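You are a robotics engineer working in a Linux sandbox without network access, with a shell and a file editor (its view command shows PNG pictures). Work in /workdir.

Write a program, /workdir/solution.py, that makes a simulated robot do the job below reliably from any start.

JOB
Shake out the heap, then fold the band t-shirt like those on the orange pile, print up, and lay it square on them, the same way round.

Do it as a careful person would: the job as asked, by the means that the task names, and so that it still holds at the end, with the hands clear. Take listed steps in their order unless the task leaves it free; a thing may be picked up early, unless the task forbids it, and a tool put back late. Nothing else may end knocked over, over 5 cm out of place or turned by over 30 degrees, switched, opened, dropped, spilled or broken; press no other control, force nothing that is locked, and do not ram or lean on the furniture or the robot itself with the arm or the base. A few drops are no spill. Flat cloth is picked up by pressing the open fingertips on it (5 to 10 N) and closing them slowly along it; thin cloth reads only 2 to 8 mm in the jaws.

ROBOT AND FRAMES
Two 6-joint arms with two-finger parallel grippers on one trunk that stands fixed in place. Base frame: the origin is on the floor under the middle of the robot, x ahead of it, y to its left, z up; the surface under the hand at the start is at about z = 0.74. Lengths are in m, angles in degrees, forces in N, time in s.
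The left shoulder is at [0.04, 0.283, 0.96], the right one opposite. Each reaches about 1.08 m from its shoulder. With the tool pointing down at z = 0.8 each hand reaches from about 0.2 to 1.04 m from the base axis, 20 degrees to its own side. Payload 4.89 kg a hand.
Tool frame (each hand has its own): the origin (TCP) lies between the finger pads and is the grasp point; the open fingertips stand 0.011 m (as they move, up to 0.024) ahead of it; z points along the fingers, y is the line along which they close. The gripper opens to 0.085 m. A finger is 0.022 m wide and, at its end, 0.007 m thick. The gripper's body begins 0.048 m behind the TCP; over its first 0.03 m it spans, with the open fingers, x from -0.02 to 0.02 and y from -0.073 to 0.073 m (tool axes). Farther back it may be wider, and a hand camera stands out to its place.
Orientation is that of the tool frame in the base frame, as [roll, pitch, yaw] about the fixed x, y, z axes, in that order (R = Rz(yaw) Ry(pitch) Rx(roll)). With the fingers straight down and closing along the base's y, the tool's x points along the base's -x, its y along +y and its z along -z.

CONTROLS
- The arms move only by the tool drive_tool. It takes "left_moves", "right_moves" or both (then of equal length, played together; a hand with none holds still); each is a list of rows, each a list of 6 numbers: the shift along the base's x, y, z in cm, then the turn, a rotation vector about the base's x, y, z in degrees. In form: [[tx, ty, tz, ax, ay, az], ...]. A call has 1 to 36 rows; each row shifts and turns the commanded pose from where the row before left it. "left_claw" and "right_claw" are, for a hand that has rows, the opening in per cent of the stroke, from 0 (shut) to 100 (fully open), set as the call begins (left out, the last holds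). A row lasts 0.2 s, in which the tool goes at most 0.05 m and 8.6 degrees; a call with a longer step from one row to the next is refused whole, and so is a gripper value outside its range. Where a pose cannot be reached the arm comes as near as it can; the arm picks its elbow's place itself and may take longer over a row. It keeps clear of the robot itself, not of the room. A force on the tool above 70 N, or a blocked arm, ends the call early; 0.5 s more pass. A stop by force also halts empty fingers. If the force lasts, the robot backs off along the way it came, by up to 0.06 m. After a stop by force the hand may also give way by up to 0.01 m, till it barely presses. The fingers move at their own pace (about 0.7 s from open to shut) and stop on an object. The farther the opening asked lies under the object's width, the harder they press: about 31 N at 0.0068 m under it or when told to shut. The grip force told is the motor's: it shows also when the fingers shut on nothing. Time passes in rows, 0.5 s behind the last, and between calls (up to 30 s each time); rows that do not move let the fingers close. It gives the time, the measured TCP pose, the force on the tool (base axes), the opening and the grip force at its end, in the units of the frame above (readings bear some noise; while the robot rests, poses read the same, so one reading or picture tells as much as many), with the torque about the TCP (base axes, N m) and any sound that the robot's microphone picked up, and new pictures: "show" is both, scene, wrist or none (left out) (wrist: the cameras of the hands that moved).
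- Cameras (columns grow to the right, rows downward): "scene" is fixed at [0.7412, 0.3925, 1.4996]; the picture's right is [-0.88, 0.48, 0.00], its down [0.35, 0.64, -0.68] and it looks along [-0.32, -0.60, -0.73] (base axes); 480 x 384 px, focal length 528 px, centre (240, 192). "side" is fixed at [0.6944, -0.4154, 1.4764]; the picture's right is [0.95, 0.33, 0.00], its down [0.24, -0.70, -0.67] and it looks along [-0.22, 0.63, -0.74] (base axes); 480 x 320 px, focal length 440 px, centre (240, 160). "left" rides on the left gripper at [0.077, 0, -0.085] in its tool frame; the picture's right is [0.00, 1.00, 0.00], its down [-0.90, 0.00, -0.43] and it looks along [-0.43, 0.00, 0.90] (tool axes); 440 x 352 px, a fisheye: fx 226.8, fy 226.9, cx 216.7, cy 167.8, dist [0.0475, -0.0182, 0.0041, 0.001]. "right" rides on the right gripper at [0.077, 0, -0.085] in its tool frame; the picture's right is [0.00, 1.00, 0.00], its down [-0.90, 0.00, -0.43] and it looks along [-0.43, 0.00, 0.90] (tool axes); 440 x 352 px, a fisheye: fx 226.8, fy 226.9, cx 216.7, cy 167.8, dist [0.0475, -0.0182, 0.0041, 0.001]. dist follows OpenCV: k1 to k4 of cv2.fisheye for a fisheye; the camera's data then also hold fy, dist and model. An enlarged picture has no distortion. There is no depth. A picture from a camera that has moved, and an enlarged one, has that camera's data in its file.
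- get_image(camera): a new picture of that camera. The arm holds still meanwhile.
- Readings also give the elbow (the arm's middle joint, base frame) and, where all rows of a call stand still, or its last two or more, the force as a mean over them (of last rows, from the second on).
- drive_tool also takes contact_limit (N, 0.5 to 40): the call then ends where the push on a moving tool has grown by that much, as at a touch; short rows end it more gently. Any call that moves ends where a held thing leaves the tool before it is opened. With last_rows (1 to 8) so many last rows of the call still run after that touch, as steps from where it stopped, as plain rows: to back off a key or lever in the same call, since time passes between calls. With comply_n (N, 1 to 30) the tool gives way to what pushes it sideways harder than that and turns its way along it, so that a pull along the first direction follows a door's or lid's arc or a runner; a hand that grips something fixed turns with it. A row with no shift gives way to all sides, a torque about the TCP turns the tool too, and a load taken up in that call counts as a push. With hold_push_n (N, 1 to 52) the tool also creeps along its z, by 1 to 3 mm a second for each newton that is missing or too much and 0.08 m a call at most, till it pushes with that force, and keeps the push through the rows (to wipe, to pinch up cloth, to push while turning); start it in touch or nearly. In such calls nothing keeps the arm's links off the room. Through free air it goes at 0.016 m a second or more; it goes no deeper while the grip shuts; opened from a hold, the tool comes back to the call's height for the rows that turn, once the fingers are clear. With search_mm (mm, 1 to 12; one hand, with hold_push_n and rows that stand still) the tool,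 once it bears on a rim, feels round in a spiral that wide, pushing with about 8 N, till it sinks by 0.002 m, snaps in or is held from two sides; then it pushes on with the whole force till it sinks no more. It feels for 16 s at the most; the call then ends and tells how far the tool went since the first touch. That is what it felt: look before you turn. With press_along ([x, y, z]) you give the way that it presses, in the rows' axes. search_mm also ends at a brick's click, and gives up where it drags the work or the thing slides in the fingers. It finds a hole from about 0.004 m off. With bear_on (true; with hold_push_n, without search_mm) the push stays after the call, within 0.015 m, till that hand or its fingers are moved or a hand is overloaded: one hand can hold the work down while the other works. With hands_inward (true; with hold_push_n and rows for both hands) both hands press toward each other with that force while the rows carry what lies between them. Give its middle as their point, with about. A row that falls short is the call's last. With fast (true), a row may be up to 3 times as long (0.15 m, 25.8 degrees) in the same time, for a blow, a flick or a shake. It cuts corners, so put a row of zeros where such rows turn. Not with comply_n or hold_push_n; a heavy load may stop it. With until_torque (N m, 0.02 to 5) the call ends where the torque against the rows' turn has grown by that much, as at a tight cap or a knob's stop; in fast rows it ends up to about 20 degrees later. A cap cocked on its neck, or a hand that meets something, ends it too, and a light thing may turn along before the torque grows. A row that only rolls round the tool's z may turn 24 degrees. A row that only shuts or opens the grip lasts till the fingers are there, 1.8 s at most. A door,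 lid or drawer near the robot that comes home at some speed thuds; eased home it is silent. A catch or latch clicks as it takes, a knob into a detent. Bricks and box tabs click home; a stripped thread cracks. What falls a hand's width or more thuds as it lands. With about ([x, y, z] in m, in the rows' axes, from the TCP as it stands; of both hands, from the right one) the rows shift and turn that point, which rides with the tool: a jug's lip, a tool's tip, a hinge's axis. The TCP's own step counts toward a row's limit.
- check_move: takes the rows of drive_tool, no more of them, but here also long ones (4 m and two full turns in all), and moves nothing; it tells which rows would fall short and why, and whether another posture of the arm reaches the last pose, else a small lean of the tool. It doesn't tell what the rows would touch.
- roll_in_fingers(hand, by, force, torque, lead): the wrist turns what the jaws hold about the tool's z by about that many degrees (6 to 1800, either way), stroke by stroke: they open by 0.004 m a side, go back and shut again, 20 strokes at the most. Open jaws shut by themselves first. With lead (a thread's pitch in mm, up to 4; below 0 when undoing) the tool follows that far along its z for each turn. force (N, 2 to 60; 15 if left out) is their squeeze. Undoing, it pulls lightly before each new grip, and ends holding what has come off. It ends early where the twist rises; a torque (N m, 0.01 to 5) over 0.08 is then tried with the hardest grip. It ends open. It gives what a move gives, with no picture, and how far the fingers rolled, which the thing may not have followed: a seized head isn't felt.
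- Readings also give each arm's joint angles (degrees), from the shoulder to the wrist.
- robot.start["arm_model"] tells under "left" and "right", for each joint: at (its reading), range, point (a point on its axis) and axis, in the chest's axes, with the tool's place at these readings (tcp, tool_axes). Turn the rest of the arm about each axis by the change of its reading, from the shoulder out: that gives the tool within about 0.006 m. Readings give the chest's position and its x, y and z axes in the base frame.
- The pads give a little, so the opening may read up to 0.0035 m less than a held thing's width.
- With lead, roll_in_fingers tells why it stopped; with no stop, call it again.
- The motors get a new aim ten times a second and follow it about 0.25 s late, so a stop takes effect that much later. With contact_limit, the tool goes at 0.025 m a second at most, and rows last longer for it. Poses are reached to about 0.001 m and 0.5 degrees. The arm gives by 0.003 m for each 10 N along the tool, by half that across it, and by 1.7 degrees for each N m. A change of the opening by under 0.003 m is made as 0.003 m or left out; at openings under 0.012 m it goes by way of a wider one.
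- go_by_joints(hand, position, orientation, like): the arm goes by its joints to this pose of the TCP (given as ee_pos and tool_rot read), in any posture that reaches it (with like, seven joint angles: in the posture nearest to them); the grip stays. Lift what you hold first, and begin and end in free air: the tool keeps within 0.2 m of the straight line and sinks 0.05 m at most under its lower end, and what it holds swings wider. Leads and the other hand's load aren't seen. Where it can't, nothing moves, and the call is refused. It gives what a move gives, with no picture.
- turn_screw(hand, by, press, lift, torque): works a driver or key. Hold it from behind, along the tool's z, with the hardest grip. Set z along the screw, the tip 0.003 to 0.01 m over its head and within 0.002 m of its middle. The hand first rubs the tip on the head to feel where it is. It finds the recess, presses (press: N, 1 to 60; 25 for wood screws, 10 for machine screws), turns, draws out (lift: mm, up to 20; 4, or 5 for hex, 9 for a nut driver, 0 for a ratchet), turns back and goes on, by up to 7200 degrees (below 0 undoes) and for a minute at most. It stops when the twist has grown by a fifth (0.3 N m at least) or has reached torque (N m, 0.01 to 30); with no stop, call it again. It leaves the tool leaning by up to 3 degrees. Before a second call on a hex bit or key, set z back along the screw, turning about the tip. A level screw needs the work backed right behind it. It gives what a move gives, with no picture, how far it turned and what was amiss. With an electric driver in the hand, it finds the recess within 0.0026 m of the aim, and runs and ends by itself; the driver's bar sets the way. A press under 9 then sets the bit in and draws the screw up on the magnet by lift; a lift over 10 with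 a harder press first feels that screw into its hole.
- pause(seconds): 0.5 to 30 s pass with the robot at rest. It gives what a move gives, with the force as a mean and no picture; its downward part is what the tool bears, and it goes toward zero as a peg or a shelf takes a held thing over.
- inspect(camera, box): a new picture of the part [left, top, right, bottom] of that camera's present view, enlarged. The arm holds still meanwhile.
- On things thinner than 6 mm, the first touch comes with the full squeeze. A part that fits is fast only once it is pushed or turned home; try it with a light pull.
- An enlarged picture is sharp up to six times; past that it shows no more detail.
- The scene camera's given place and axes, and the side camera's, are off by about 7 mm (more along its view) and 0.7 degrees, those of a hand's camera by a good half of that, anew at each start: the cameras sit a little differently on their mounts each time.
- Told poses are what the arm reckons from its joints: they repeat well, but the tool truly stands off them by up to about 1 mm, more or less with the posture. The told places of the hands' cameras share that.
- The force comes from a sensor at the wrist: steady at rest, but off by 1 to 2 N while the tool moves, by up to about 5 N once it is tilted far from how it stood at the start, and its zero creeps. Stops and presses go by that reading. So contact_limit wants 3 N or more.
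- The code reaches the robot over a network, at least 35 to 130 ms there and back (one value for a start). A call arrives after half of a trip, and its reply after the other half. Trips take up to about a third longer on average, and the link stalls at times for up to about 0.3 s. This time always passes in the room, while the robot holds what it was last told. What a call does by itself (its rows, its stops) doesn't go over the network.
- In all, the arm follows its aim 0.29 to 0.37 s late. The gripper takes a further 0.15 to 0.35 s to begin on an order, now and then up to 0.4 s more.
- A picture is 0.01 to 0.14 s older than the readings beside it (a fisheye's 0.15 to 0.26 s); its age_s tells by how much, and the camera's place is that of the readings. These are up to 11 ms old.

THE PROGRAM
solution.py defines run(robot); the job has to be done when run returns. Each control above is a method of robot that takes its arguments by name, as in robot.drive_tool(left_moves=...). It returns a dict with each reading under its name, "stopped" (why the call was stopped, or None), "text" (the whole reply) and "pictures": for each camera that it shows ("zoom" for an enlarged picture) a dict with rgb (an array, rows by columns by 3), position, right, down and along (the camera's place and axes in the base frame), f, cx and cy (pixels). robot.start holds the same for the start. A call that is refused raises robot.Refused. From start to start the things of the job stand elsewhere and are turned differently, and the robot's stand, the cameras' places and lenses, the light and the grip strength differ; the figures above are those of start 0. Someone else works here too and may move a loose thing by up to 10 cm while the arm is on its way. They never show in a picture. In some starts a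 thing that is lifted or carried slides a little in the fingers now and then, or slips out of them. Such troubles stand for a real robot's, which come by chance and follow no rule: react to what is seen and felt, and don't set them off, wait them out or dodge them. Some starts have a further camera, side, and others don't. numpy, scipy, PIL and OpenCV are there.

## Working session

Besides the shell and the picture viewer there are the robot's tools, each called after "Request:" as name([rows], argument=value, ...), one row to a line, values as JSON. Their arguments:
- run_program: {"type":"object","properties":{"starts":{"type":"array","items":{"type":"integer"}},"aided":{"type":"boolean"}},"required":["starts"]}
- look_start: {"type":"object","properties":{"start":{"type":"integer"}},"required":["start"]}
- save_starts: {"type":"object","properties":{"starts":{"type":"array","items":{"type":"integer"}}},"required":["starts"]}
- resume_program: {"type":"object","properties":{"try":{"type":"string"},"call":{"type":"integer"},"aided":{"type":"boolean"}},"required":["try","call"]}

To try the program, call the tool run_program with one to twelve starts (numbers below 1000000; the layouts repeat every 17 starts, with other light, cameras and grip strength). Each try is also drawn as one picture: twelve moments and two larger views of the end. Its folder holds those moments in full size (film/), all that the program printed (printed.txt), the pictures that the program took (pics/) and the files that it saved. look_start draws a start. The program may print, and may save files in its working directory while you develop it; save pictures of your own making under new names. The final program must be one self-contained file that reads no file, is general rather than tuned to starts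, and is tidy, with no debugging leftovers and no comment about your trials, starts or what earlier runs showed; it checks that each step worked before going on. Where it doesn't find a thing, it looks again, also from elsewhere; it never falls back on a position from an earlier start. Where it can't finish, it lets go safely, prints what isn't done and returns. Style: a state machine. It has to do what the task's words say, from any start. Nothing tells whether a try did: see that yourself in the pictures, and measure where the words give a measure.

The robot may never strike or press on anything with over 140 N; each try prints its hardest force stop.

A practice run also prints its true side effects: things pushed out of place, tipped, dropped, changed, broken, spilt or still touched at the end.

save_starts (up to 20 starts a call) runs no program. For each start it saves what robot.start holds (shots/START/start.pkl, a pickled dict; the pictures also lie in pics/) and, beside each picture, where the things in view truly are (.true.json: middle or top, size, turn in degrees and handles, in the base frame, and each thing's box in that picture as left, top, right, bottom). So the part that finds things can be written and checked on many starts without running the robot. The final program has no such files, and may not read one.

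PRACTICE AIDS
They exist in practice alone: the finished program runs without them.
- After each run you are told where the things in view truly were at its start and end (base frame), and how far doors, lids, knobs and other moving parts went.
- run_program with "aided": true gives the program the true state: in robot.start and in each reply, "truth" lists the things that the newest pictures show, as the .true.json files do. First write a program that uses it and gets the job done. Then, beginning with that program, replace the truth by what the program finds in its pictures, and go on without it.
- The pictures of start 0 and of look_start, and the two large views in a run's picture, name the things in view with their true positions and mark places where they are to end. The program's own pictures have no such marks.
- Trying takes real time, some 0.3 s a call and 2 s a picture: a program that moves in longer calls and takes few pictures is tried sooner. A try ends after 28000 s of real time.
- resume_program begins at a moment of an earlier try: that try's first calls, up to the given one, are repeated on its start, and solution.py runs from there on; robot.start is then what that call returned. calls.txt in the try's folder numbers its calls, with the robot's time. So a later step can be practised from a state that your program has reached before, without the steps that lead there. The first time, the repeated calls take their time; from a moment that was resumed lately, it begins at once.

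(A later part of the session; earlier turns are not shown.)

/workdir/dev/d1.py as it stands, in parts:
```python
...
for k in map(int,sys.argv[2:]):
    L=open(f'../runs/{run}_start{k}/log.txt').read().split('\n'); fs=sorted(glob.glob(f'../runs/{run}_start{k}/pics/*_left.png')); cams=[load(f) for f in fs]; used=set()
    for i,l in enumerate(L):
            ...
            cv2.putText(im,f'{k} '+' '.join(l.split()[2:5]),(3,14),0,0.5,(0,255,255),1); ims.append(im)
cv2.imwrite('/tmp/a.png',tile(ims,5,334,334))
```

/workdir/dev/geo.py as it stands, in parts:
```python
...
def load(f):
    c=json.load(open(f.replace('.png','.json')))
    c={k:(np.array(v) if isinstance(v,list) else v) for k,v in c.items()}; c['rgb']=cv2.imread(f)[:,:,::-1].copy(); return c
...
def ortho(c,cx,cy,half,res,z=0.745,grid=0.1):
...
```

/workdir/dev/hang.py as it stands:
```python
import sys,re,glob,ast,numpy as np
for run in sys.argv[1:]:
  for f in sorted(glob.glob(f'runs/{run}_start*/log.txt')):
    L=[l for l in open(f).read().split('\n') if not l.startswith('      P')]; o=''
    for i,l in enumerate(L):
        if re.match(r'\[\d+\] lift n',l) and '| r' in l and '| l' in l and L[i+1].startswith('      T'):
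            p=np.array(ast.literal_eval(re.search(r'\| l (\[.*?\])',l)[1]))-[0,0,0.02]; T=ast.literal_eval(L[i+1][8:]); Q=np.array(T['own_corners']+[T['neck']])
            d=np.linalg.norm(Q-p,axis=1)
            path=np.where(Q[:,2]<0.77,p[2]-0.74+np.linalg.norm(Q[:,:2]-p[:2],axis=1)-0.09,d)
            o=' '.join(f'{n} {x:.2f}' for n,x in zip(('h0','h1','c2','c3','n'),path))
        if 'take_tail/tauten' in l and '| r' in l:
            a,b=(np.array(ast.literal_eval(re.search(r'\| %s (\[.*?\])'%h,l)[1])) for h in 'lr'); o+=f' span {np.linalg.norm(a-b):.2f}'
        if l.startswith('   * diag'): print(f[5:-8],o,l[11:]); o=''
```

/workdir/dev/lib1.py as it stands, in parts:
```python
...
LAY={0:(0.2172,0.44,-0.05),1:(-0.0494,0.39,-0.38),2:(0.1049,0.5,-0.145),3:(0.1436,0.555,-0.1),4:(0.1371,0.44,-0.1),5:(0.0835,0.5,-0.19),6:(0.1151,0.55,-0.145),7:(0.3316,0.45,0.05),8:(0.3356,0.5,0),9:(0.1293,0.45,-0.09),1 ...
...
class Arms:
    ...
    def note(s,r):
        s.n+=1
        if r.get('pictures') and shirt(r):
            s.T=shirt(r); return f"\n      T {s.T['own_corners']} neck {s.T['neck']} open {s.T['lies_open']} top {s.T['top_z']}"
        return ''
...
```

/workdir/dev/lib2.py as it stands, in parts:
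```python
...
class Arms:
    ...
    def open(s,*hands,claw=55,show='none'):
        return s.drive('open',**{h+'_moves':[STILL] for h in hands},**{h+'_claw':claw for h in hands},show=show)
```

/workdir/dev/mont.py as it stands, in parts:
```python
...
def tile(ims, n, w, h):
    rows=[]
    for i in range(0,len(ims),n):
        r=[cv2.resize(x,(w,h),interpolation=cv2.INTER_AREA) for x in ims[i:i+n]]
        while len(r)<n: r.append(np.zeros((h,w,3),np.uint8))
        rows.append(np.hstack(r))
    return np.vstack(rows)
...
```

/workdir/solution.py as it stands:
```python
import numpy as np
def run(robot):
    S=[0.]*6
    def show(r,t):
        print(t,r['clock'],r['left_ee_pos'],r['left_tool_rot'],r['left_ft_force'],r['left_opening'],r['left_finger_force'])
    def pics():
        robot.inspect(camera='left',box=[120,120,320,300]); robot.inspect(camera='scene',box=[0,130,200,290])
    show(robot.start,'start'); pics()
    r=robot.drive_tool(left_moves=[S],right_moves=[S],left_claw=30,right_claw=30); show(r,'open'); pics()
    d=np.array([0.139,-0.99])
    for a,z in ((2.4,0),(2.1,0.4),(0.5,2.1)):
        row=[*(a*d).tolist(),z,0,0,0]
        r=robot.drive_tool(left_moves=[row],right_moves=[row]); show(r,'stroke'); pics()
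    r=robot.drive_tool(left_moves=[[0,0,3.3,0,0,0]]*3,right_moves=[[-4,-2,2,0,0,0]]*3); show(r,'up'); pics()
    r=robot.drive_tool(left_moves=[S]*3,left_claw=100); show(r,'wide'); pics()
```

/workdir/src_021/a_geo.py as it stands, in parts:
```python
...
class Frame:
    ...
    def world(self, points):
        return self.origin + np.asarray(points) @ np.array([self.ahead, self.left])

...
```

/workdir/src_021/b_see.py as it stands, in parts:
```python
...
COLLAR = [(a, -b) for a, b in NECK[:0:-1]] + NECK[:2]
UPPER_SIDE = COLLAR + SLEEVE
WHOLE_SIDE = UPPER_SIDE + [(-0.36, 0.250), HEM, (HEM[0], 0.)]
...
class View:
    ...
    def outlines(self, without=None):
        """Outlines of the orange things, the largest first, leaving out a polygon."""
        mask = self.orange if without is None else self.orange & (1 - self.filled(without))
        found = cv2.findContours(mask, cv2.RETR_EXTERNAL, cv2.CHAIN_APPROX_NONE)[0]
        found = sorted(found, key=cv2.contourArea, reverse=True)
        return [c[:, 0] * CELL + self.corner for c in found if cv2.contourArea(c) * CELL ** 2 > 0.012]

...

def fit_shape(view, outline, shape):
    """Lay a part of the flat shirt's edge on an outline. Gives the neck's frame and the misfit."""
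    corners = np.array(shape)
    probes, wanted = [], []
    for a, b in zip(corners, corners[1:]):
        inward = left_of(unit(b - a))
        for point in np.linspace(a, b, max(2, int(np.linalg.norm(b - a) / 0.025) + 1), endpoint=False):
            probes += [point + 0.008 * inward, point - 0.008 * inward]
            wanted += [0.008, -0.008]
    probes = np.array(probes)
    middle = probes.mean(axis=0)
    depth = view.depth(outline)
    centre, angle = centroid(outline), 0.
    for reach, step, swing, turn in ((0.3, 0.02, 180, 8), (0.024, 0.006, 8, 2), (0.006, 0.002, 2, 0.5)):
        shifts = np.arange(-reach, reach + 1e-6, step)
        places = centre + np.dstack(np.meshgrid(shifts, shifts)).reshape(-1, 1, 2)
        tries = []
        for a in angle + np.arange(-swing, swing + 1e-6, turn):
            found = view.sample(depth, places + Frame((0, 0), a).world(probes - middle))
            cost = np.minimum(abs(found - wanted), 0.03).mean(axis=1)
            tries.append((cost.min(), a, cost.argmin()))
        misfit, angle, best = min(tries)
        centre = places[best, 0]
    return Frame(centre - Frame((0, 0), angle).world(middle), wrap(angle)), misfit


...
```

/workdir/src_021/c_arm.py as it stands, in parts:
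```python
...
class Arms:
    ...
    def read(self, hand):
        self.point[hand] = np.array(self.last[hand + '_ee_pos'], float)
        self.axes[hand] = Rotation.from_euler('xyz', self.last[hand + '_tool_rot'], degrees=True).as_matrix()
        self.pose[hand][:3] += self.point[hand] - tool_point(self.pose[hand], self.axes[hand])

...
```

```bash
cd /workdir; for f in runs/0{18,19,20,21}_start*/log.txt; do echo -n "$(dirname $f | cut -c6-): "; grep -E "^   \* (laid|skew|sides)" $f | cut -c6- | tr '\n' ';' | cut -c1-330; echo; done; python dev/hang.py 021 | cut -c1-150
```

```text
018_start0: laid over [0.002 0.018] label [ 0.001 -0.015] 4.6;laid over [-0.006  0.006] label [ 0.01  -0.005] 4.7;

018_start10: laid over [0.012 0.017] label [-0.001 -0.009] 0.2;laid over [-0.003  0.008] label [0.015 0.   ] -1.5;

018_start11: laid over [0.005 0.004] label [-0.003 -0.   ] 2.2;laid over [-0.004 -0.001] label [0.009 0.008] 0.0;

018_start12: laid over [0.011 0.013] label [-0.006  0.011] 6.1;laid over [-0.001  0.008] label [0.007 0.011] 3.3;

018_start13: laid over [0.014 0.017] label [-0.    -0.006] 2.0;laid over [0.004 0.011] label [0.01 0.  ] 1.6;

018_start15: laid over [0.015 0.026] label [-0.016 -0.014] -3.1;laid over [-0.002  0.014] label [ 0.003 -0.004] -1.5;

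018_start16: 
018_start2: laid over [0.004 0.006] label [-0.    -0.003] 7.2;laid over [-0.002  0.003] label [0.006 0.002] 7.8;

018_start3: laid over [0.007 0.008] label [ 0.011 -0.012] 6.4;laid over [0.005 0.007] label [ 0.014 -0.007] 2.9;

018_start4: laid over [0.01  0.007] label [-0.014  0.001] 3.9;laid over [-0.006  0.009] label [0.003 0.006] 1.5;

018_start5: laid over [0.009 0.032] label [-0.002 -0.024] 0.5;

018_start6: laid over [0.008 0.018] label [-0.    -0.014] -4.4;laid over [0.001 0.017] label [ 0.017 -0.013] -4.9;

019_start1: 
019_start16: 
019_start17: laid over [0.002 0.003] label [-0.018  0.003] 4.3;sides 0.133 0.136;skew -0.005 0.263;sides 0.133 0.136;laid over [-0.01 -0.  ] label [-0.004  0.006] 2.0;

019_start18: 
019_start20: laid over [0.007 0.017] label [ 0.012 -0.01 ] -0.3;sides 0.141 0.147;skew -0.003 0.288;sides 0.141 0.147;laid over [0.002 0.013] label [ 0.019 -0.006] -1.7;

019_start22: laid over [0.013 0.048] label [-0.011 -0.035] -6.5;sides 0.126 0.176;skew -0.037 0.277;sides 0.126 0.176;sides 0.126 0.176;laid over [0.009 0.034] label [-0.006 -0.014] -6.5;sides 0.129 0.167;skew -0.029 0.277;sides 0.129 0.167;sides 0.129 0.167;laid over [-0.     0.018] label [-0.002  0.013] -8.0;sides 0.133 0.151;skew -0.012 0

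019_start23: laid over [0.013 0.016] label [-0.002  0.001] 2.4;sides 0.145 0.146;skew -0.001 0.289;sides 0.145 0.146;laid over [0.001 0.014] label [ 0.009 -0.   ] 0.5;

019_start25: laid over [0.013 0.011] label [-0.003 -0.006] 6.2;sides 0.144 0.138;skew 0.008 0.271;sides 0.144 0.138;laid over [0.001 0.008] label [ 0.006 -0.007] 5.2;

019_start27: laid over [0.015 0.007] label [-0.004  0.008] 2.1;sides 0.138 0.141;skew -0.013 0.255;sides 0.138 0.141;laid over [0.001 0.007] label [0.014 0.01 ] -0.3;

019_start33: laid over [0.01  0.029] label [-0.02  -0.014] -3.4;sides 0.127 0.161;skew -0.021 0.28;sides 0.127 0.161;sides 0.127 0.161;laid over [0.01 0.02] label [-0.016 -0.003] -2.5;sides 0.136 0.154;skew -0.014 0.28;sides 0.136 0.154;laid over [-0.011  0.013] label [0.006 0.002] -1.2;

019_start35: laid over [-0.001  0.019] label [-0.012  0.008] -2.6;sides 0.132 0.154;skew -0.015 0.277;sides 0.132 0.154;laid over [-0.006  0.015] label [0.001 0.012] 1.0;

019_start50: 
020_start1: laid over [0.013 0.004] label [-0.016 -0.007] 0.0;sides 0.131 0.136;skew -0.01 0.251;sides 0.131 0.136;laid over [-0.007  0.002] label [0.004 0.001] -0.9;

020_start16: laid over [0.012 0.032] label [-0.019 -0.033] -4.0;sides 0.143 0.161;skew -0.008 0.306;sides 0.143 0.161;laid over [-0.005  0.016] label [-0.006 -0.035] -4.4;

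020_start17: laid over [0.012 0.006] label [-0.013  0.008] -3.2;sides 0.131 0.136;skew -0.006 0.259;sides 0.131 0.136;laid over [-0.006  0.004] label [0.007 0.005] -2.3;

020_start18: laid over [0.001 0.022] label [-0.011 -0.001] 0.0;sides 0.138 0.152;skew -0.016 0.273;sides 0.138 0.152;laid over [-0.006  0.018] label [-0.002  0.004] -1.3;

020_start21: skew False 0.287;

020_start24: laid over [0.014 0.021] label [-0.003 -0.015] 2.2;sides 0.127 0.15;skew -0.015 0.27;sides 0.127 0.15;laid over [-0.001  0.01 ] label [ 0.012 -0.004] 1.7;

020_start26: laid over [0.013 0.008] label [-0.008  0.003] 2.8;sides 0.141 0.137;skew 0.012 0.259;sides 0.141 0.137;laid over [-0.004  0.005] label [0.004 0.008] -0.1;

020_start33: laid over [0.002 0.014] label [-0.022  0.002] -0.6;sides 0.13 0.147;skew -0.012 0.269;sides 0.13 0.147;laid over [-0.012  0.008] label [-0.006 -0.001] -0.0;

020_start35: laid over [0.019 0.004] label [-0.025  0.017] 1.8;sides 0.129 0.136;skew -0.005 0.263;sides 0.129 0.136;laid over [-0.006  0.002] label [-0.     0.021] -2.3;

020_start50: laid over [0.011 0.04 ] label [-0.004  0.011] 4.0;sides 0.139 0.157;skew -0.027 0.26;sides 0.139 0.157;sides 0.139 0.157;laid over [0.01  0.041] label [-0.004  0.03 ] 2.1;sides 0.134 0.158;skew -0.028 0.26;sides 0.134 0.158;sides 0.134 0.158;laid over [0.003 0.043] label [-0.002  0.046] 4.3;sides 0.139 0.159;skew -0.029 0.26;sid

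020_start52: laid over [0.005 0.015] label [-0.003  0.008] 2.5;sides 0.132 0.15;skew -0.015 0.269;sides 0.132 0.15;laid over [-0.003  0.007] label [0.005 0.009] 0.9;

020_start67: laid over [0.008 0.029] label [-0.002 -0.019] 0.0;sides 0.129 0.163;skew -0.017 0.292;sides 0.129 0.163;sides 0.129 0.163;laid over [0.009 0.028] label [ 0.001 -0.013] -1.6;sides 0.141 0.16;skew -0.014 0.292;sides 0.141 0.16;laid over [-0.001  0.016] label [ 0.016 -0.007] -0.3;

021_start102: 
021_start103: 
021_start104: 
021_start105: 
021_start107: 
021_start108: laid over [0.019 0.014] label [-0.032  0.026] 11.3;sides 0.147 0.131;skew 0.012 0.27;sides 0.147 0.131;laid over [-0.006  0.009] label [-0.011  0.019] 9.0;

021_start109: laid over [0.018 0.014] label [-0.013 -0.012] 1.3;sides 0.128 0.147;skew -0.013 0.267;sides 0.128 0.147;laid over [0.013 0.007] label [-0.015 -0.025] 0.0;sides 0.129 0.142;skew -0.013 0.258;sides 0.129 0.142;laid over [-0.003  0.005] label [ 0.004 -0.019] 1.2;

021_start113: laid over [0.028 0.022] label [ 0.009 -0.019] -8.9;sides 0.128 0.154;skew -0.015 0.277;sides 0.128 0.154;laid over [0.021 0.012] label [ 0.029 -0.018] -5.1;

021_start114: laid over [0.015 0.01 ] label [-0.016 -0.003] 5.3;sides 0.132 0.139;skew -0.006 0.267;sides 0.132 0.139;laid over [-0.006  0.003] label [-0.     0.003] 2.7;

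021_start115: laid over [0.021 0.004] label [-0.008 -0.009] 7.8;sides 0.132 0.138;skew -0.017 0.241;sides 0.132 0.138;sides 0.132 0.138;laid over [0.021 0.006] label [-0.002  0.005] 10.8;sides 0.139 0.139;skew -0.003 0.241;laid over [0.005 0.005] label [0.011 0.008] 7.4;

021_start116: laid over [0.012 0.018] label [ 0.012 -0.003] 3.4;sides 0.143 0.145;skew -0.0 0.291;sides 0.143 0.145;

021_start118: 
021_start102 h0 0.76 h1 0.49 c2 0.03 c3 0.64 n 0.30 span 0.73  0.005 True 135.0 [-0.549  0.244]
021_start102 h0 0.37 h1 0.04 c2 0.46 c3 0.72 n 0.51 span 0.69  0.008 True -148.0 [-0.188  0.341]
021_start102 h0 0.82 h1 0.45 c2 0.07 c3 0.70 n 0.28 span 0.76  0.0098 False -10.5 [ 0.051 -0.219]
021_start102 h0 0.33 h1 0.03 c2 0.48 c3 0.88 n 0.69 span 0.79  0.0089 True -153.0 [-0.195  0.38 ]
021_start102 h0 0.80 h1 0.45 c2 0.02 c3 0.71 n 0.33 span 0.73  0.0109 False -16.5 [ 0.056 -0.12 ]
021_start102 h0 0.33 h1 0.06 c2 0.51 c3 0.13 n 0.41 span 0.58  0.0116 False 167.5 [-0.287  0.476]
021_start102 h0 0.14 h1 0.02 c2 0.59 c3 0.42 n 0.50 span 0.61  0.0108 False -158.0 [-0.189  0.337]
021_start103 h0 0.83 h1 0.53 c2 0.04 c3 0.61 n 0.30 span 0.78  0.0052 False 115.0 [-0.576  0.284]
021_start103 h0 0.76 h1 0.53 c2 0.16 c3 0.39 n 0.06 span 0.77  0.0117 False 97.0 [-0.46   0.207]
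021_start103 h0 0.39 h1 0.02 c2 0.51 c3 0.86 n 0.69 span 0.83  0.0087 True -176.0 [-0.19   0.392]
021_start103 h0 0.80 h1 0.52 c2 0.12 c3 0.64 n 0.21 span 0.79  0.0106 False -45.5 [ 0.059 -0.06 ]
021_start103 h0 0.43 h1 0.02 c2 0.42 c3 0.83 n 0.71 span 0.83  0.0084 True -177.5 [-0.193  0.389]
021_start103 h0 0.80 h1 0.53 c2 0.08 c3 0.67 n 0.26 span 0.77  0.0112 False -35.5 [ 0.057 -0.213]
021_start103 h0 0.40 h1 0.03 c2 0.41 c3 0.87 n 0.71 span 0.83  0.0084 True -176.0 [-0.185  0.387]
021_start104 h0 0.73 h1 0.49 c2 0.04 c3 0.65 n 0.30 span 0.74  0.004 True 138.5 [-0.56   0.271]
021_start104 h0 0.47 h1 0.31 c2 0.32 c3 0.43 n 0.37 span 0.51  0.0116 False 178.0 [-0.238  0.351]
021_start104 h0 0.70 h1 0.57 c2 0.19 c3 0.44 n 0.14 span 0.72  0.0131 False 139.5 [-0.471  0.371]
021_start104 h0 0.44 h1 0.02 c2 0.51 c3 0.83 n 0.71 span 0.82  0.0093 True -155.0 [-0.21   0.384]
021_start104 h0 0.79 h1 0.45 c2 0.01 c3 0.75 n 0.35 span 0.73  0.0114 False 165.5 [-0.282  0.407]
021_start104 h0 0.74 h1 0.83 c2 0.36 c3 0.34 n 0.04 span 0.80  0.0102 False 128.0 [-0.428  0.23 ]
021_start104 h0 0.03 h1 0.41 c2 0.79 c3 0.60 n 0.72 span 0.77  0.0102 False -160.5 [-0.247  0.424]
021_start105 h0 0.78 h1 0.51 c2 0.04 c3 0.62 n 0.28 span 0.74  0.0036 True 137.0 [-0.564  0.265]
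021_start105 h0 0.49 h1 0.29 c2 0.27 c3 0.46 n 0.46 span 0.54  0.0099 False 167.0 [-0.241  0.331]
021_start105 h0 0.76 h1 0.58 c2 0.15 c3 0.44 n 0.17 span 0.76  0.0118 False 1.5 [-0.006 -0.112]
021_start105 h0 0.59 h1 0.88 c2 0.69 c3 0.02 n 0.37 span 0.81  0.0046 False 147.5 [-0.544  0.317]
021_start107 h0 0.78 h1 0.52 c2 0.04 c3 0.63 n 0.29 span 0.73  0.0043 True 137.0 [-0.563  0.257]
021_start107 h0 0.67 h1 0.79 c2 0.36 c3 0.28 n 0.06 span 0.73  0.0113 False -23.5 [ 0.074 -0.071]
021_start107 h0 0.03 h1 0.36 c2 0.80 c3 0.59 n 0.75 span 0.76  0.0125 False 145.5 [-0.475  0.552]
021_start107 h0 0.70 h1 0.65 c2 0.31 c3 0.36 n 0.05 span 0.75  0.0111 True -22.5 [ 0.048 -0.046]
021_start107 h0 0.20 h1 0.23 c2 0.64 c3 0.54 n 0.62 span 0.68  0.0116 False 179.0 [-0.249  0.392]
021_start107 h0 0.22 h1 0.22 c2 0.66 c3 0.69 n 0.77 span 0.72  0.0128 True -175.0 [-0.277  0.519]
021_start107 h0 0.23 h1 0.22 c2 0.54 c3 0.65 n 0.50 span 0.69  0.0115 False 5.5 [-0.058 -0.076]
021_start108 h0 0.80 h1 0.51 c2 0.03 c3 0.60 n 0.28 span 0.78  0.0041 True 136.5 [-0.575  0.28 ]
021_start108 h0 0.51 h1 0.27 c2 0.30 c3 0.44 n 0.39 span 0.55  0.0092 False 177.0 [-0.251  0.413]
021_start108 h0 0.76 h1 0.57 c2 0.12 c3 0.63 n 0.22 span 0.75  0.0103 False 122.5 [-0.551  0.277]
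021_start108 h0 0.66 h1 0.86 c2 0.77 c3 0.02 n 0.38 span 0.81  0.0076 False 149.0 [-0.554  0.323]
021_start109 h0 0.77 h1 0.51 c2 0.03 c3 0.69 n 0.36 span 0.75  0.0038 True 147.0 [-0.553  0.298]
021_start109 h0 0.38 h1 0.36 c2 0.42 c3 0.22 n 0.28 span 0.45  0.0111 False 9.0 [-0.032 -0.108]
021_start109 h0 0.38 h1 0.03 c2 0.51 c3 0.83 n 0.71 span 0.78  0.0084 True -163.5 [-0.209  0.395]
021_start109 h0 0.80 h1 0.55 c2 0.03 c3 0.72 n 0.35 span 0.82  0.0036 False 137.5 [-0.566  0.298]
021_start113 h0 0.77 h1 0.47 c2 0.04 c3 0.61 n 0.29 span 0.74  0.0037 True 138.0 [-0.564  0.267]
021_start113 h0 0.37 h1 0.02 c2 0.44 c3 0.65 n 0.65 span 0.65  0.0133 False -22.5 [ 0.091 -0.076]
021_start113 h0 0.03 h1 0.40 c2 0.88 c3 0.52 n 0.79 span 0.81  0.0115 False -172.0 [-0.205  0.405]
021_start113 h0 0.47 h1 0.84 c2 0.76 c3 0.02 n 0.35 span 0.79  0.0033 False 142.0 [-0.556  0.262]
021_start114 h0 0.77 h1 0.49 c2 0.03 c3 0.66 n 0.32 span 0.76  0.0029 True 142.0 [-0.556  0.283]
021_start114 h0 0.64 h1 0.59 c2 0.20 c3 0.43 n 0.07 span 0.64  0.0111 False -23.5 [ 0.08  -0.065]
021_start114 h0 0.56 h1 0.87 c2 0.72 c3 0.02 n 0.39 span 0.82  0.0075 False 151.5 [-0.553  0.357]
021_start115 h0 0.74 h1 0.47 c2 0.03 c3 0.61 n 0.29 span 0.72  0.0042 True 136.5 [-0.543  0.256]
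021_start116 h0 0.74 h1 0.49 c2 0.03 c3 0.63 n 0.29 span 0.75  0.0039 True 138.0 [-0.567  0.26 ]
021_start116 h0 0.63 h1 0.41 c2 0.15 c3 0.45 n 0.08 span 0.62  0.0114 False -14.0 [ 0.04  -0.197]
021_start116 h0 0.37 h1 0.06 c2 0.47 c3 0.64 n 0.70 span 0.78  0.0103 False -165.5 [-0.215  0.363]
021_start116 h0 0.81 h1 0.63 c2 0.03 c3 0.77 n 0.34 span 0.82  0.0122 False -16.0 [-0.006  0.013]
021_start116 h0 0.39 h1 0.01 c2 0.58 c3 0.03 n 0.44 span 0.60  0.0109 False 65.0 [-0.452 -0.17 ]
021_start116 h0 0.10 h1 0.35 c2 0.77 c3 0.37 n 0.65 span 0.76  0.0097 False -172.0 [-0.255  0.463]
021_start116 h0 0.48 h1 0.82 c2 0.77 c3 0.03 n 0.34 span 0.79  0.0097 False 163.5 [-0.303  0.42 ]
021_start118 h0 0.76 h1 0.41 c2 0.03 c3 0.60 n 0.28 span 0.74  0.0062 True 143.5 [-0.561  0.27 ]
021_start118 h0 0.50 h1 0.26 c2 0.25 c3 0.51 n 0.32 span 0.56  0.0137 False -4.0 [-0.026 -0.148]
021_start118 h0 0.03 h1 0.39 c2 0.88 c3 0.63 n 0.78 span 0.84  0.0126 False -18.0 [ 0.09  -0.088]
021_start118 h0 0.42 h1 0.81 c2 0.78 c3 0.03 n 0.35 span 0.76  0.0111 False -12.0 [-0.003 -0.025]
021_start118 h0 0.04 h1 0.37 c2 0.87 c3 0.52 n 0.70 span 0.81  0.0095 False -156.0 [-0.219  0.411]
021_start118 h0 0.40 h1 0.81 c2 0.73 c3 0.04 n 0.33 span 0.78  0.0046 False 139.5 [-0.536  0.269]
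021_start118 h0 0.58 h1 0.87 c2 0.69 c3 0.04 n 0.36 span 0.79  0.0044 False 152.0 [-0.536  0.319]
```

```bash
cd /workdir/dev; cat geo.py | head -60; cat mont.py; cat z.py
```

```text
import json,cv2,numpy as np
def load(f):
    c=json.load(open(f.replace('.png','.json')))
    c={k:(np.array(v) if isinstance(v,list) else v) for k,v in c.items()}; c['rgb']=cv2.imread(f)[:,:,::-1].copy(); return c
def project(c,P):
    d=P-c['position']; x=d@c['right']; y=d@c['down']; z=d@c['along']
    if c.get('model')=='fisheye':
        r=np.hypot(x,y)+1e-9; t=np.arctan2(r,z); k=c['dist']
        td=t*(1+k[0]*t**2+k[1]*t**4+k[2]*t**6+k[3]*t**8)
        return c['cx']+c['f']*td*x/r, c['cy']+c['fy']*td*y/r, t<1.3
    return c['cx']+c['f']*x/z, c['cy']+c['f']*y/z, z>0
def ortho(c,cx,cy,half,res,z=0.745,grid=0.1):
    X,Y=np.meshgrid(np.arange(cx+half,cx-half,-res),np.arange(cy+half,cy-half,-res),indexing='ij')
    u,v,ok=project(c,np.dstack([X,Y,np.full_like(X,z)]))
    im=cv2.remap(c['rgb'],u.astype('f'),v.astype('f'),cv2.INTER_CUBIC); im[~ok]=0
    im=im[:,:,::-1].copy()
    if grid:
        for g in np.arange(-1.5,1.5,grid):
            for h in np.arange(-1.5,1.5,grid):
                cv2.circle(im,(int((cy+half-h)/res),int((cx+half-g)/res)),1,(0,255,0),-1)
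            cv2.putText(im,f'{g:.1f}',(0,int((cx+half-g)/res)),0,0.35,(0,255,0)); cv2.putText(im,f'{g:.1f}',(int((cy+half-g)/res)-10,10),0,0.35,(0,255,0))
    return im
import pickle, numpy as np, cv2, sys
def tile(ims, n, w, h):
    rows=[]
    for i in range(0,len(ims),n):
        r=[cv2.resize(x,(w,h),interpolation=cv2.INTER_AREA) for x in ims[i:i+n]]
        while len(r)<n: r.append(np.zeros((h,w,3),np.uint8))
        rows.append(np.hstack(r))
    return np.vstack(rows)
if __name__=='__main__':
    for a,rng in enumerate([range(0,6),range(6,12),range(12,17)]):
        ims=[]
        for i in rng:
            s=pickle.load(open(f'shots/{i}/start.pkl','rb'))
            for c in ['scene','side','right','left']:
                im=s['pictures'][c]['rgb'][:,:,::-1].copy() if c in s['pictures'] else np.zeros((10,10,3),np.uint8)
                cv2.putText(im,f'{i} {c}',(5,20),0,0.7,(0,255,0),2)
                ims.append(im)
        cv2.imwrite(f'dev/m{a}.png',tile(ims,4,400,320))
import sys,cv2,numpy as np,glob,re
from geo import *
from mont import tile
# z.py out ncols run tag half res starts... : zoom picture taken after the dbg line with this tag, centred on the orange thing nearest the picture's middle
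out=sys.argv[1]; n=int(sys.argv[2]); run=sys.argv[3]; tags=sys.argv[4].split(','); half,res=map(float,sys.argv[5:7]); ims=[]
for tag in tags:
  for k in map(int,sys.argv[7:]):
    L=open(f'runs/{run}_start{k}/log.txt').read().split('\n'); fs=sorted(glob.glob(f'runs/{run}_start{k}/pics/*_zoom.png')); j=-1; f=None
    for i,l in enumerate(L):
        if 'inspect' in l and l.startswith('['):
            j+=1
            if re.search(tag,L[i-1]): f=fs[j]
    if f is None: continue
    c=load(f); z=0.79 if tag in('laid','final') else 0.755; p=c['position']+c['along']*(z-c['position'][2])/c['along'][2]
    im=ortho(c,p[0],p[1],half,res,z,0); o=np.uint8((im[...,2]>1.8*im[...,0].astype(float)+10)&(im[...,1]>1.2*im[...,0].astype(float)))
    cs=cv2.findContours(o,0,1)[0]
    if cs:
        x,y,w,h=cv2.boundingRect(max(cs,key=cv2.contourArea)); p[0]+=half-(y+h/2)*res; p[1]+=half-(x+w/2)*res
    im=ortho(c,p[0],p[1],half,res,z)
    cv2.putText(im,f'{k} {tag}',(30,24),0,0.5,(0,255,255),1); ims.append(im)
cv2.imwrite(out,tile(ims,n,ims[0].shape[1],ims[0].shape[0]))
```

```bash
cd /workdir/dev; cat > d2.py <<'EOF'
import sys,re,glob,ast,numpy as np,cv2
from geo import load,ortho
from mont import tile
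from lib1 import LAY
src=''.join(open(f'../src/{n}.py').read() for n in ('a_geo','b_see')); S={}; exec(src,S)
run=sys.argv[1]; ims=[]
MIR=[(a,-b) for a,b in S['UPPER_SIDE'][::-1]]
for k in map(int,sys.argv[2:]):
    L=open(f'../runs/{run}_start{k}/log.txt').read().split('\n'); fs=sorted(glob.glob(f'../runs/{run}_start{k}/pics/*_left.png')); cams=[load(f) for f in fs]; used=set(); first=True
    for i,l in enumerate(L):
        if l.startswith('   * diag'):
            j=max(j for j in range(i) if L[j].startswith('[')); p=np.array(ast.literal_eval(re.search(r'\| l (\[.*?\])',L[j])[1])); T=ast.literal_eval(L[j+1][8:])
            n=min((n for n in range(len(cams)) if n not in used and np.linalg.norm(cams[n]['position']-p)<0.13)); used.add(n); c=cams[n]
            if first: first=False; continue
            X,Y=LAY[k%17][1:]; cx,cy=X+0.22,Y+0.12; im=ortho(c,cx,cy,0.5,0.003,grid=0)
            px=lambda q:(int((cy+0.5-q[1])/0.003),int((cx+0.5-q[0])/0.003))
            v=S['View'](c,(cx,cy)); pile=[x for x in L[:i] if x.startswith('   * pile')][-1]
            m=re.match(r'   \* pile \[\s*(\S+)\s+(\S+)\s*\] (\S+)',pile); pf=S['Frame']((float(m[1]),float(m[2])),float(m[3]))
            o=v.outlines(without=pf.world(np.array([[1,1],[1,-1],[-1,-1],[-1,1]])*[0.205,0.165]))[0]
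            txt=''
            for shape,col in ((S['UPPER_SIDE'],(0,255,0)),(MIR,(255,0,255))):
                f,mis=S['fit_shape'](v,o,shape); txt+=f' {mis*1000:.1f}'
                if mis<0.009: cv2.polylines(im,[np.int32([px(q) for q in f.world(shape)])],False,col,1)
            for q,name in zip(T['own_corners']+[T['neck']],('h0','h1','c2','c3','n')): cv2.putText(im,name,(px(q)[0]-6,px(q)[1]+4),0,0.45,(255,255,0),1)
            cv2.putText(im,f'{k}{txt}',(3,14),0,0.5,(0,255,255),1); ims.append(im)
cv2.imwrite('/tmp/a.png',tile(ims,6,300,300))
EOF
python d2.py 021 102 103 104 116 118
```

```text
(no output)
```

View /tmp/a.png

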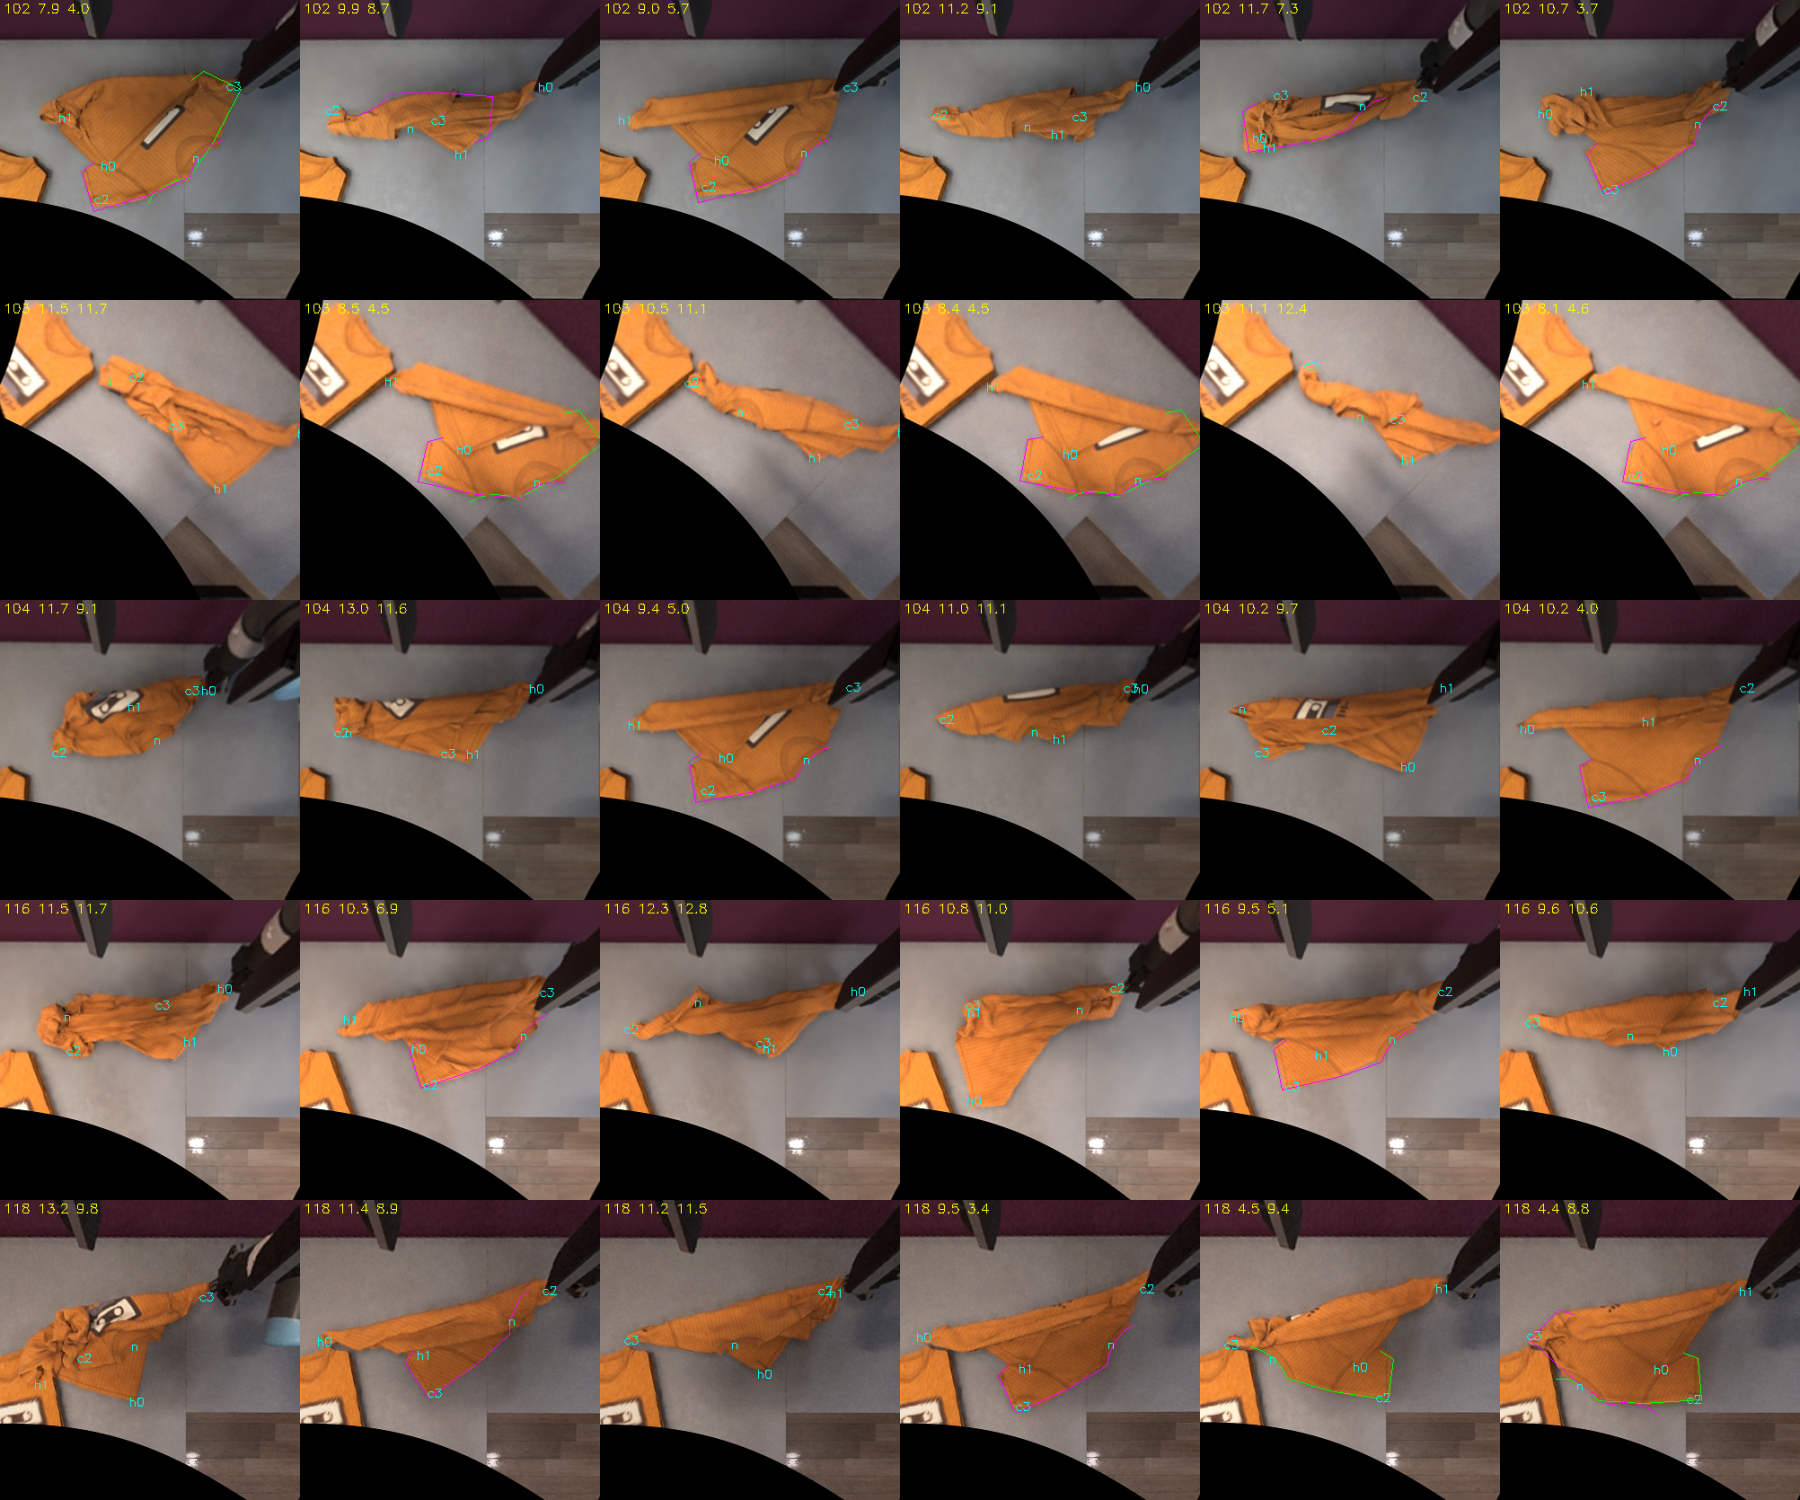

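```bash
cd /workdir; grep -h -A1 "^   \* assess" runs/0{19,20,21}_start*/log.txt >/dev/null; python - <<'EOF'
import glob,re
o=[]
for f in sorted(glob.glob('runs/0[12][901]_start*/log.txt')):
    L=[l for l in open(f) if l.startswith('   * ')]
    for a,b in zip(L,L[1:]):
        if a.startswith('   * assess') and b.startswith('   * flat'):
            x=a.split(); m=float(b.split()[2])
            if m<0.0165: o.append((m,x[3],x[4],x[5],x[6],f[5:-8]))
for x in sorted(o): print(*x,end=' | ')
EOF
echo; grep -m1 -h "      T" runs/021_start102/log.txt | cut -c1-600; grep -m1 -h "      T" runs/021_start104/log.txt | cut -c1-600; sed -n 1,60p dev/mock2.py
```

```text
0.0032 0.69 0.514 0.772 True 021_start115 | 0.0038 0.69 0.497 0.756 False 021_start113 | 0.0039 0.693 0.507 0.743 False 019_start20 | 0.0043 0.686 0.516 0.718 False 021_start103 | 0.0044 0.693 0.525 0.76 False 021_start115 | 0.0048 0.681 0.492 0.747 False 021_start114 | 0.0049 0.688 0.499 0.723 False 020_start1 | 0.0052 0.679 0.517 0.753 False 020_start16 | 0.0052 0.691 0.494 0.716 False 020_start18 | 0.0052 0.693 0.496 0.702 False 020_start52 | 0.0054 0.696 0.528 0.733 False 010_start13 | 0.0055 0.689 0.491 0.699 False 020_start35 | 0.0056 0.686 0.503 0.716 False 020_start26 | 0.0057 0.693 0.506 0.716 False 021_start116 | 0.006 0.677 0.524 0.752 False 010_start12 | 0.006 0.681 0.485 0.745 False 021_start108 | 0.0061 0.68 0.498 0.707 False 020_start21 | 0.0062 0.686 0.495 0.709 False 021_start102 | 0.0064 0.672 0.49 0.719 True 021_start113 | 0.0064 0.689 0.503 0.703 False 021_start113 | 0.0065 0.681 0.492 0.736 False 021_start104 | 0.0066 0.678 0.495 0.711 False 021_start105 | 0.0067 0.672 0.504 0.728 False 021_start118 | 0.0067 0.68 0.503 0.724 False 020_start24 | 0.0067 0.69 0.504 0.71 False 021_start115 | 0.0067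 0.698 0.522 0.759 False 010_start4 | 0.0069 0.672 0.51 0.734 False 019_start22 | 0.0071 0.672 0.485 0.711 False 021_start107 | 0.0071 0.672 0.51 0.743 False 021_start114 | 0.0071 0.674 0.5 0.732 False 019_start23 | 0.0074 0.671 0.509 0.741 False 021_start108 | 0.0074 0.672 0.507 0.726 False 021_start109 | 0.0075 0.673 0.504 0.724 False 010_start0 | 0.0075 0.675 0.508 0.742 True 021_start114 | 0.0075 0.685 0.499 0.713 False 019_start27 | 0.0076 0.671 0.495 0.717 False 019_start33 | 0.0076 0.679 0.498 0.766 True 021_start108 | 0.0077 0.669 0.499 0.723 False 020_start33 | 0.0077 0.684 0.52 0.728 False 010_start5 | 0.0079 0.674 0.506 0.722 False 010_start8 | 0.008 0.675 0.495 0.74 False 010_start9 | 0.0082 0.679 0.501 0.708 False 010_start2 | 0.0091 0.675 0.506 0.738 False 010_start15 | 0.0091 0.681 0.513 0.71 False 021_start109 | 0.0094 0.66 0.502 0.732 False 019_start25 | 0.0094 0.672 0.483 0.703 False 020_start17 | 0.0099 0.651 0.501 0.746 False 010_start3 | 0.0102 0.672 0.507 0.701 False 020_start67 | 0.0107 0.665 0.508 0.712 False 010_start10 | 0.0108 0.661 0.498 0.697 False 019_start50 | 0.0109 0.695 0.49 0.685 False 019_start35 | 0.0111 0.664 0.497 0.716 False 020_start50 | 0.0116 0.697 0.493 0.678 False 019_start18 | 0.012 0.521 0.506 0.708 False 021_start105 | 0.0121 0.521 0.506 0.709 False 021_start105 | 0.0121 0.521 0.506 0.709 False 021_start105 | 0.0122 0.519 0.506 0.711 False 021_start105 | 0.0122 0.52 0.506 0.709 False 021_start105 | 0.0122 0.52 0.507 0.709 False 021_start105 | 0.0122 0.521 0.506 0.708 False 021_start105 | 0.0123 0.519 0.506 0.71 False 021_start105 | 0.0123 0.521 0.505 0.711 False 021_start105 | 0.0123 0.521 0.506 0.708 False 021_start105 | 0.0125 0.657 0.5 0.702 False 019_start17 | 0.0128 0.65 0.503 0.685 True 021_start118 | 0.013 0.659 0.511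 0.711 False 010_start7 | 0.0134 0.686 0.495 0.671 False 019_start1 | 0.0147 0.646 0.484 0.614 True 021_start105 | 0.0148 0.637 0.356 0.821 False 019_start1 | 0.0161 0.628 0.48 0.548 True 021_start118 | 
      T {'centre': [0.707, -0.049, 0.784], 'corners': [[0.599, -0.124, 0.742], [0.777, -0.119, 0.802], [0.787, 0.034, 0.743], [0.567, 0.03, 0.747]], 'top_z': 0.884, 'own_corners': [[0.708, 0.046, 0.744], [0.725, -0.061, 0.742], [0.587, 0.044, 0.752], [0.773, 0.014, 0.741]], 'lies_open': 0.12, 'neck': [0.665, -0.156, 0.744]}
      T {'centre': [0.713, -0.058, 0.784], 'corners': [[0.552, -0.059, 0.747], [0.656, -0.177, 0.742], [0.808, -0.085, 0.802], [0.742, 0.053, 0.743]], 'top_z': 0.885, 'own_corners': [[0.668, 0.024, 0.744], [0.735, -0.06, 0.742], [0.563, -0.037, 0.752], [0.74, 0.029, 0.741]], 'lies_open': 0.12, 'neck': [0.729, -0.172, 0.744]}
"""Kinematic stand-in with drawn pictures."""
import pickle, json, sys, numpy as np, cv2, math, time
from scipy.spatial.transform import Rotation
from clr import limbs,gap
from lib1 import LAY
PILE={0:(.476,.592,-18),1:(.9,.13,-45),2:(.472,.507,1),3:(.544,.501,12),4:(.448,.536,10),5:(.485,.366,-9),6:(.574,.55,7),7:(.467,.699,-15),8:(.491,.676,-5),9:(.459,.573,17),10:(.521,.648,16),11:(.562,.531,-13),12:(.453,.672,-3),13:(.466,.724,0),14:(.528,.401,0),15:(.478,.573,18),16:(.674,.418,10)}
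def tf(o,a,P):
    c,s=math.cos(math.radians(a)),math.sin(math.radians(a)); return np.array(o)+np.array(P,float)@np.array([[c,s],[-s,c]])
rows,cols=np.mgrid[:352,:440]; x=(cols-216.7)/226.8; y=(rows-167.8)/226.9; td=np.hypot(x,y)+1e-9; t=td.copy(); K=[0.0475,-0.0182,0.0041,0.001]
for _ in range(8): t=td/(1+t*t*np.polyval(K[::-1],t*t))
RAY=np.dstack([np.sin(t)*x/td,np.sin(t)*y/td,np.cos(t)])
HALF=[(-0.02,0),(-.016,.045),(0,.08),(-.06,.214),(-.163,.384),(-.28,.31),(-.273,.26),(-.36,.25),(-.685,.25)]
class Mock:
    class Refused(Exception): pass
    def __init__(s,k):
        s.k=k; s.start=pickle.load(open(f'/workdir/shots/{k}/start.pkl','rb')); s.st=dict(s.start); s.st['text']=''; s.T=(LAY[k][1:],-45 if k==1 else 0); s.stage='survey'; s.job=None
    def world(s):
        f=sys._getframe(); names=[]
        while f:
            names.append(f.f_code.co_name)
            if type(f.f_locals.get('self')).__name__=='Job': s.job=f.f_locals['self']
            f=f.f_back
        im=np.full((700,700,3),(110,90,75),np.uint8); px=lambda P:np.int32(np.round((P-[-0.4,-1.3])/0.004))
        T=lambda P:tf(*s.T,P); fill=lambda P,c:cv2.fillPoly(im,[px(P)],c); O=(200,120,40); W=(235,230,220)
        fill(T([(.59,-2),(2,-2),(2,2),(.59,2)]),(70,30,55)); fill(T([(0,0),(0,-.4),(.59,-.4),(.59,1.5),(-.25,1.5),(-.25,0)]),(140,140,145))
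        rect=lambda a,b,c,d:[(a,c),(b,c),(b,d),(a,d)]; p=PILE[s.k]
        J=s.job
        if J is not None and (J.trail or J.covered): p=(*(J.pile.origin+(0.005,0)),J.pile.angle)
        fill(tf(p[:2],p[2],rect(-.177,.177,-.136,.136)),O); fill(tf(p[:2],p[2],rect(-.075,0,-.075,.075)),W)
        if s.job is not None and s.job.table is not None and 'survey' not in names and (s.k==1 or s.stage!='survey'): T=s.job.work.world
        if s.stage=='pack':
            v=J.work.local(s.place)[1]; fill(T(rect(.05,.33,v-.175,v+.175)),O); fill(T(rect(.12,.26,v,v+.07)),W)
        elif s.stage=='strip': fill(T([(.05,-.32),(.33,-.32),(.33,.34),(.27,.365),(.11,.365),(.05,.34)]),O)
        elif s.stage=='flat': fill(T(tf((.275,.365),88,HALF+[(-.685,-.14),(-.03,-.14),(0,-.08),(-.016,-.045)])),O)
        elif s.stage=='done': pass
        elif 'find_shoulder' in names or 'shake' in names:
            if 'find_shoulder' in names and not hasattr(s,'dl'): s.dl=J.work.local(J.shirt)[1]-0.15
            T=J.work.world; fill(T(tf((.19,.355+s.dl),130,HALF+[(-.1,-.3),(0,-.08),(-.016,-.045)])),O); fill(T(tf((.19,.355+s.dl),130,rect(-.22,-.16,0,.06))),W)
        elif 'take_tail' in names or ('lift' in names and s.st['left_ee_pos'][2]>1.1 and s.st['left_opening']<0.01):
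            fill(tf(s.st['left_ee_pos'][:2],s.T[1],[(-.03,-.44),(.02,-.35),(.03,-.1),(-.08,-.1),(-.1,-.35)]),O)
        elif 'check' not in names: fill(T([(.12,.08),(.17,-.12),(.33,-.1),(.35,.05),(.2,.07)]),O)
        return im
    def pic(s,h):
        R=Rotation.from_euler('xyz',s.st[h+'_tool_rot'],degrees=True).as_matrix(); p=np.array(s.st[h+'_ee_pos'])+R@[0.077,0,-0.085]
        A=np.array([R@v for v in ([0,1,0],[-.903,0,-.43],[-.43,0,.903])]); d=RAY@A; k=(0.745-p[2])/np.minimum(d[...,2],-1e-3)
        im=cv2.remap(s.world(),np.float32((p[0]+k*d[...,0]+0.4)/0.004),np.float32((p[1]+k*d[...,1]+1.3)/0.004),cv2.INTER_LINEAR)
        for P in ([(135,205),(170,205),(170,260),(100,352),(0,352),(0,280),(100,250)],[(305,205),(270,205),(270,260),(340,352),(440,352),(440,280),(340,250)]): cv2.fillPoly(im,[np.int32(P)],(30,30,30))
        return dict(rgb=im,position=p,right=A[0],down=A[1],along=A[2],f=226.8,fy=226.9,cx=216.7,cy=167.8,dist=K,model='fisheye')
    def drive_tool(s,**kw):
        f=sys._getframe(); names=[]
        while f: names.append(f.f_code.co_name); f=f.f_back
        if 'release' in names:
            for a,b in (('shake','flat'),('fold_side','strip'),('fold_length','pack'),('carry','done')):
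                if a in names: s.stage=b; s.place=None
        if s.stage=='pack' and s.place is None and 'assess' in names: s.place=s.job.shirt.copy()
        s.st=dict(s.st); n={len(kw[h+'_moves']) for h in ('left','right') if h+'_moves' in kw}; assert len(n)==1; n=n.pop(); assert 1<=n<=36
        p={h:np.array(s.st[h+'_ee_pos'],float) for h in ('left','right')}; R={h:Rotation.from_euler('xyz',s.st[h+'_tool_rot'],degrees=True) for h in p}
        f=3 if kw.get('fast') else 1; worst=(9,); low=9; far=0; j6=0
        mid=p['right']+kw['about'] if 'about' in kw else None
        for j in range(n):
```

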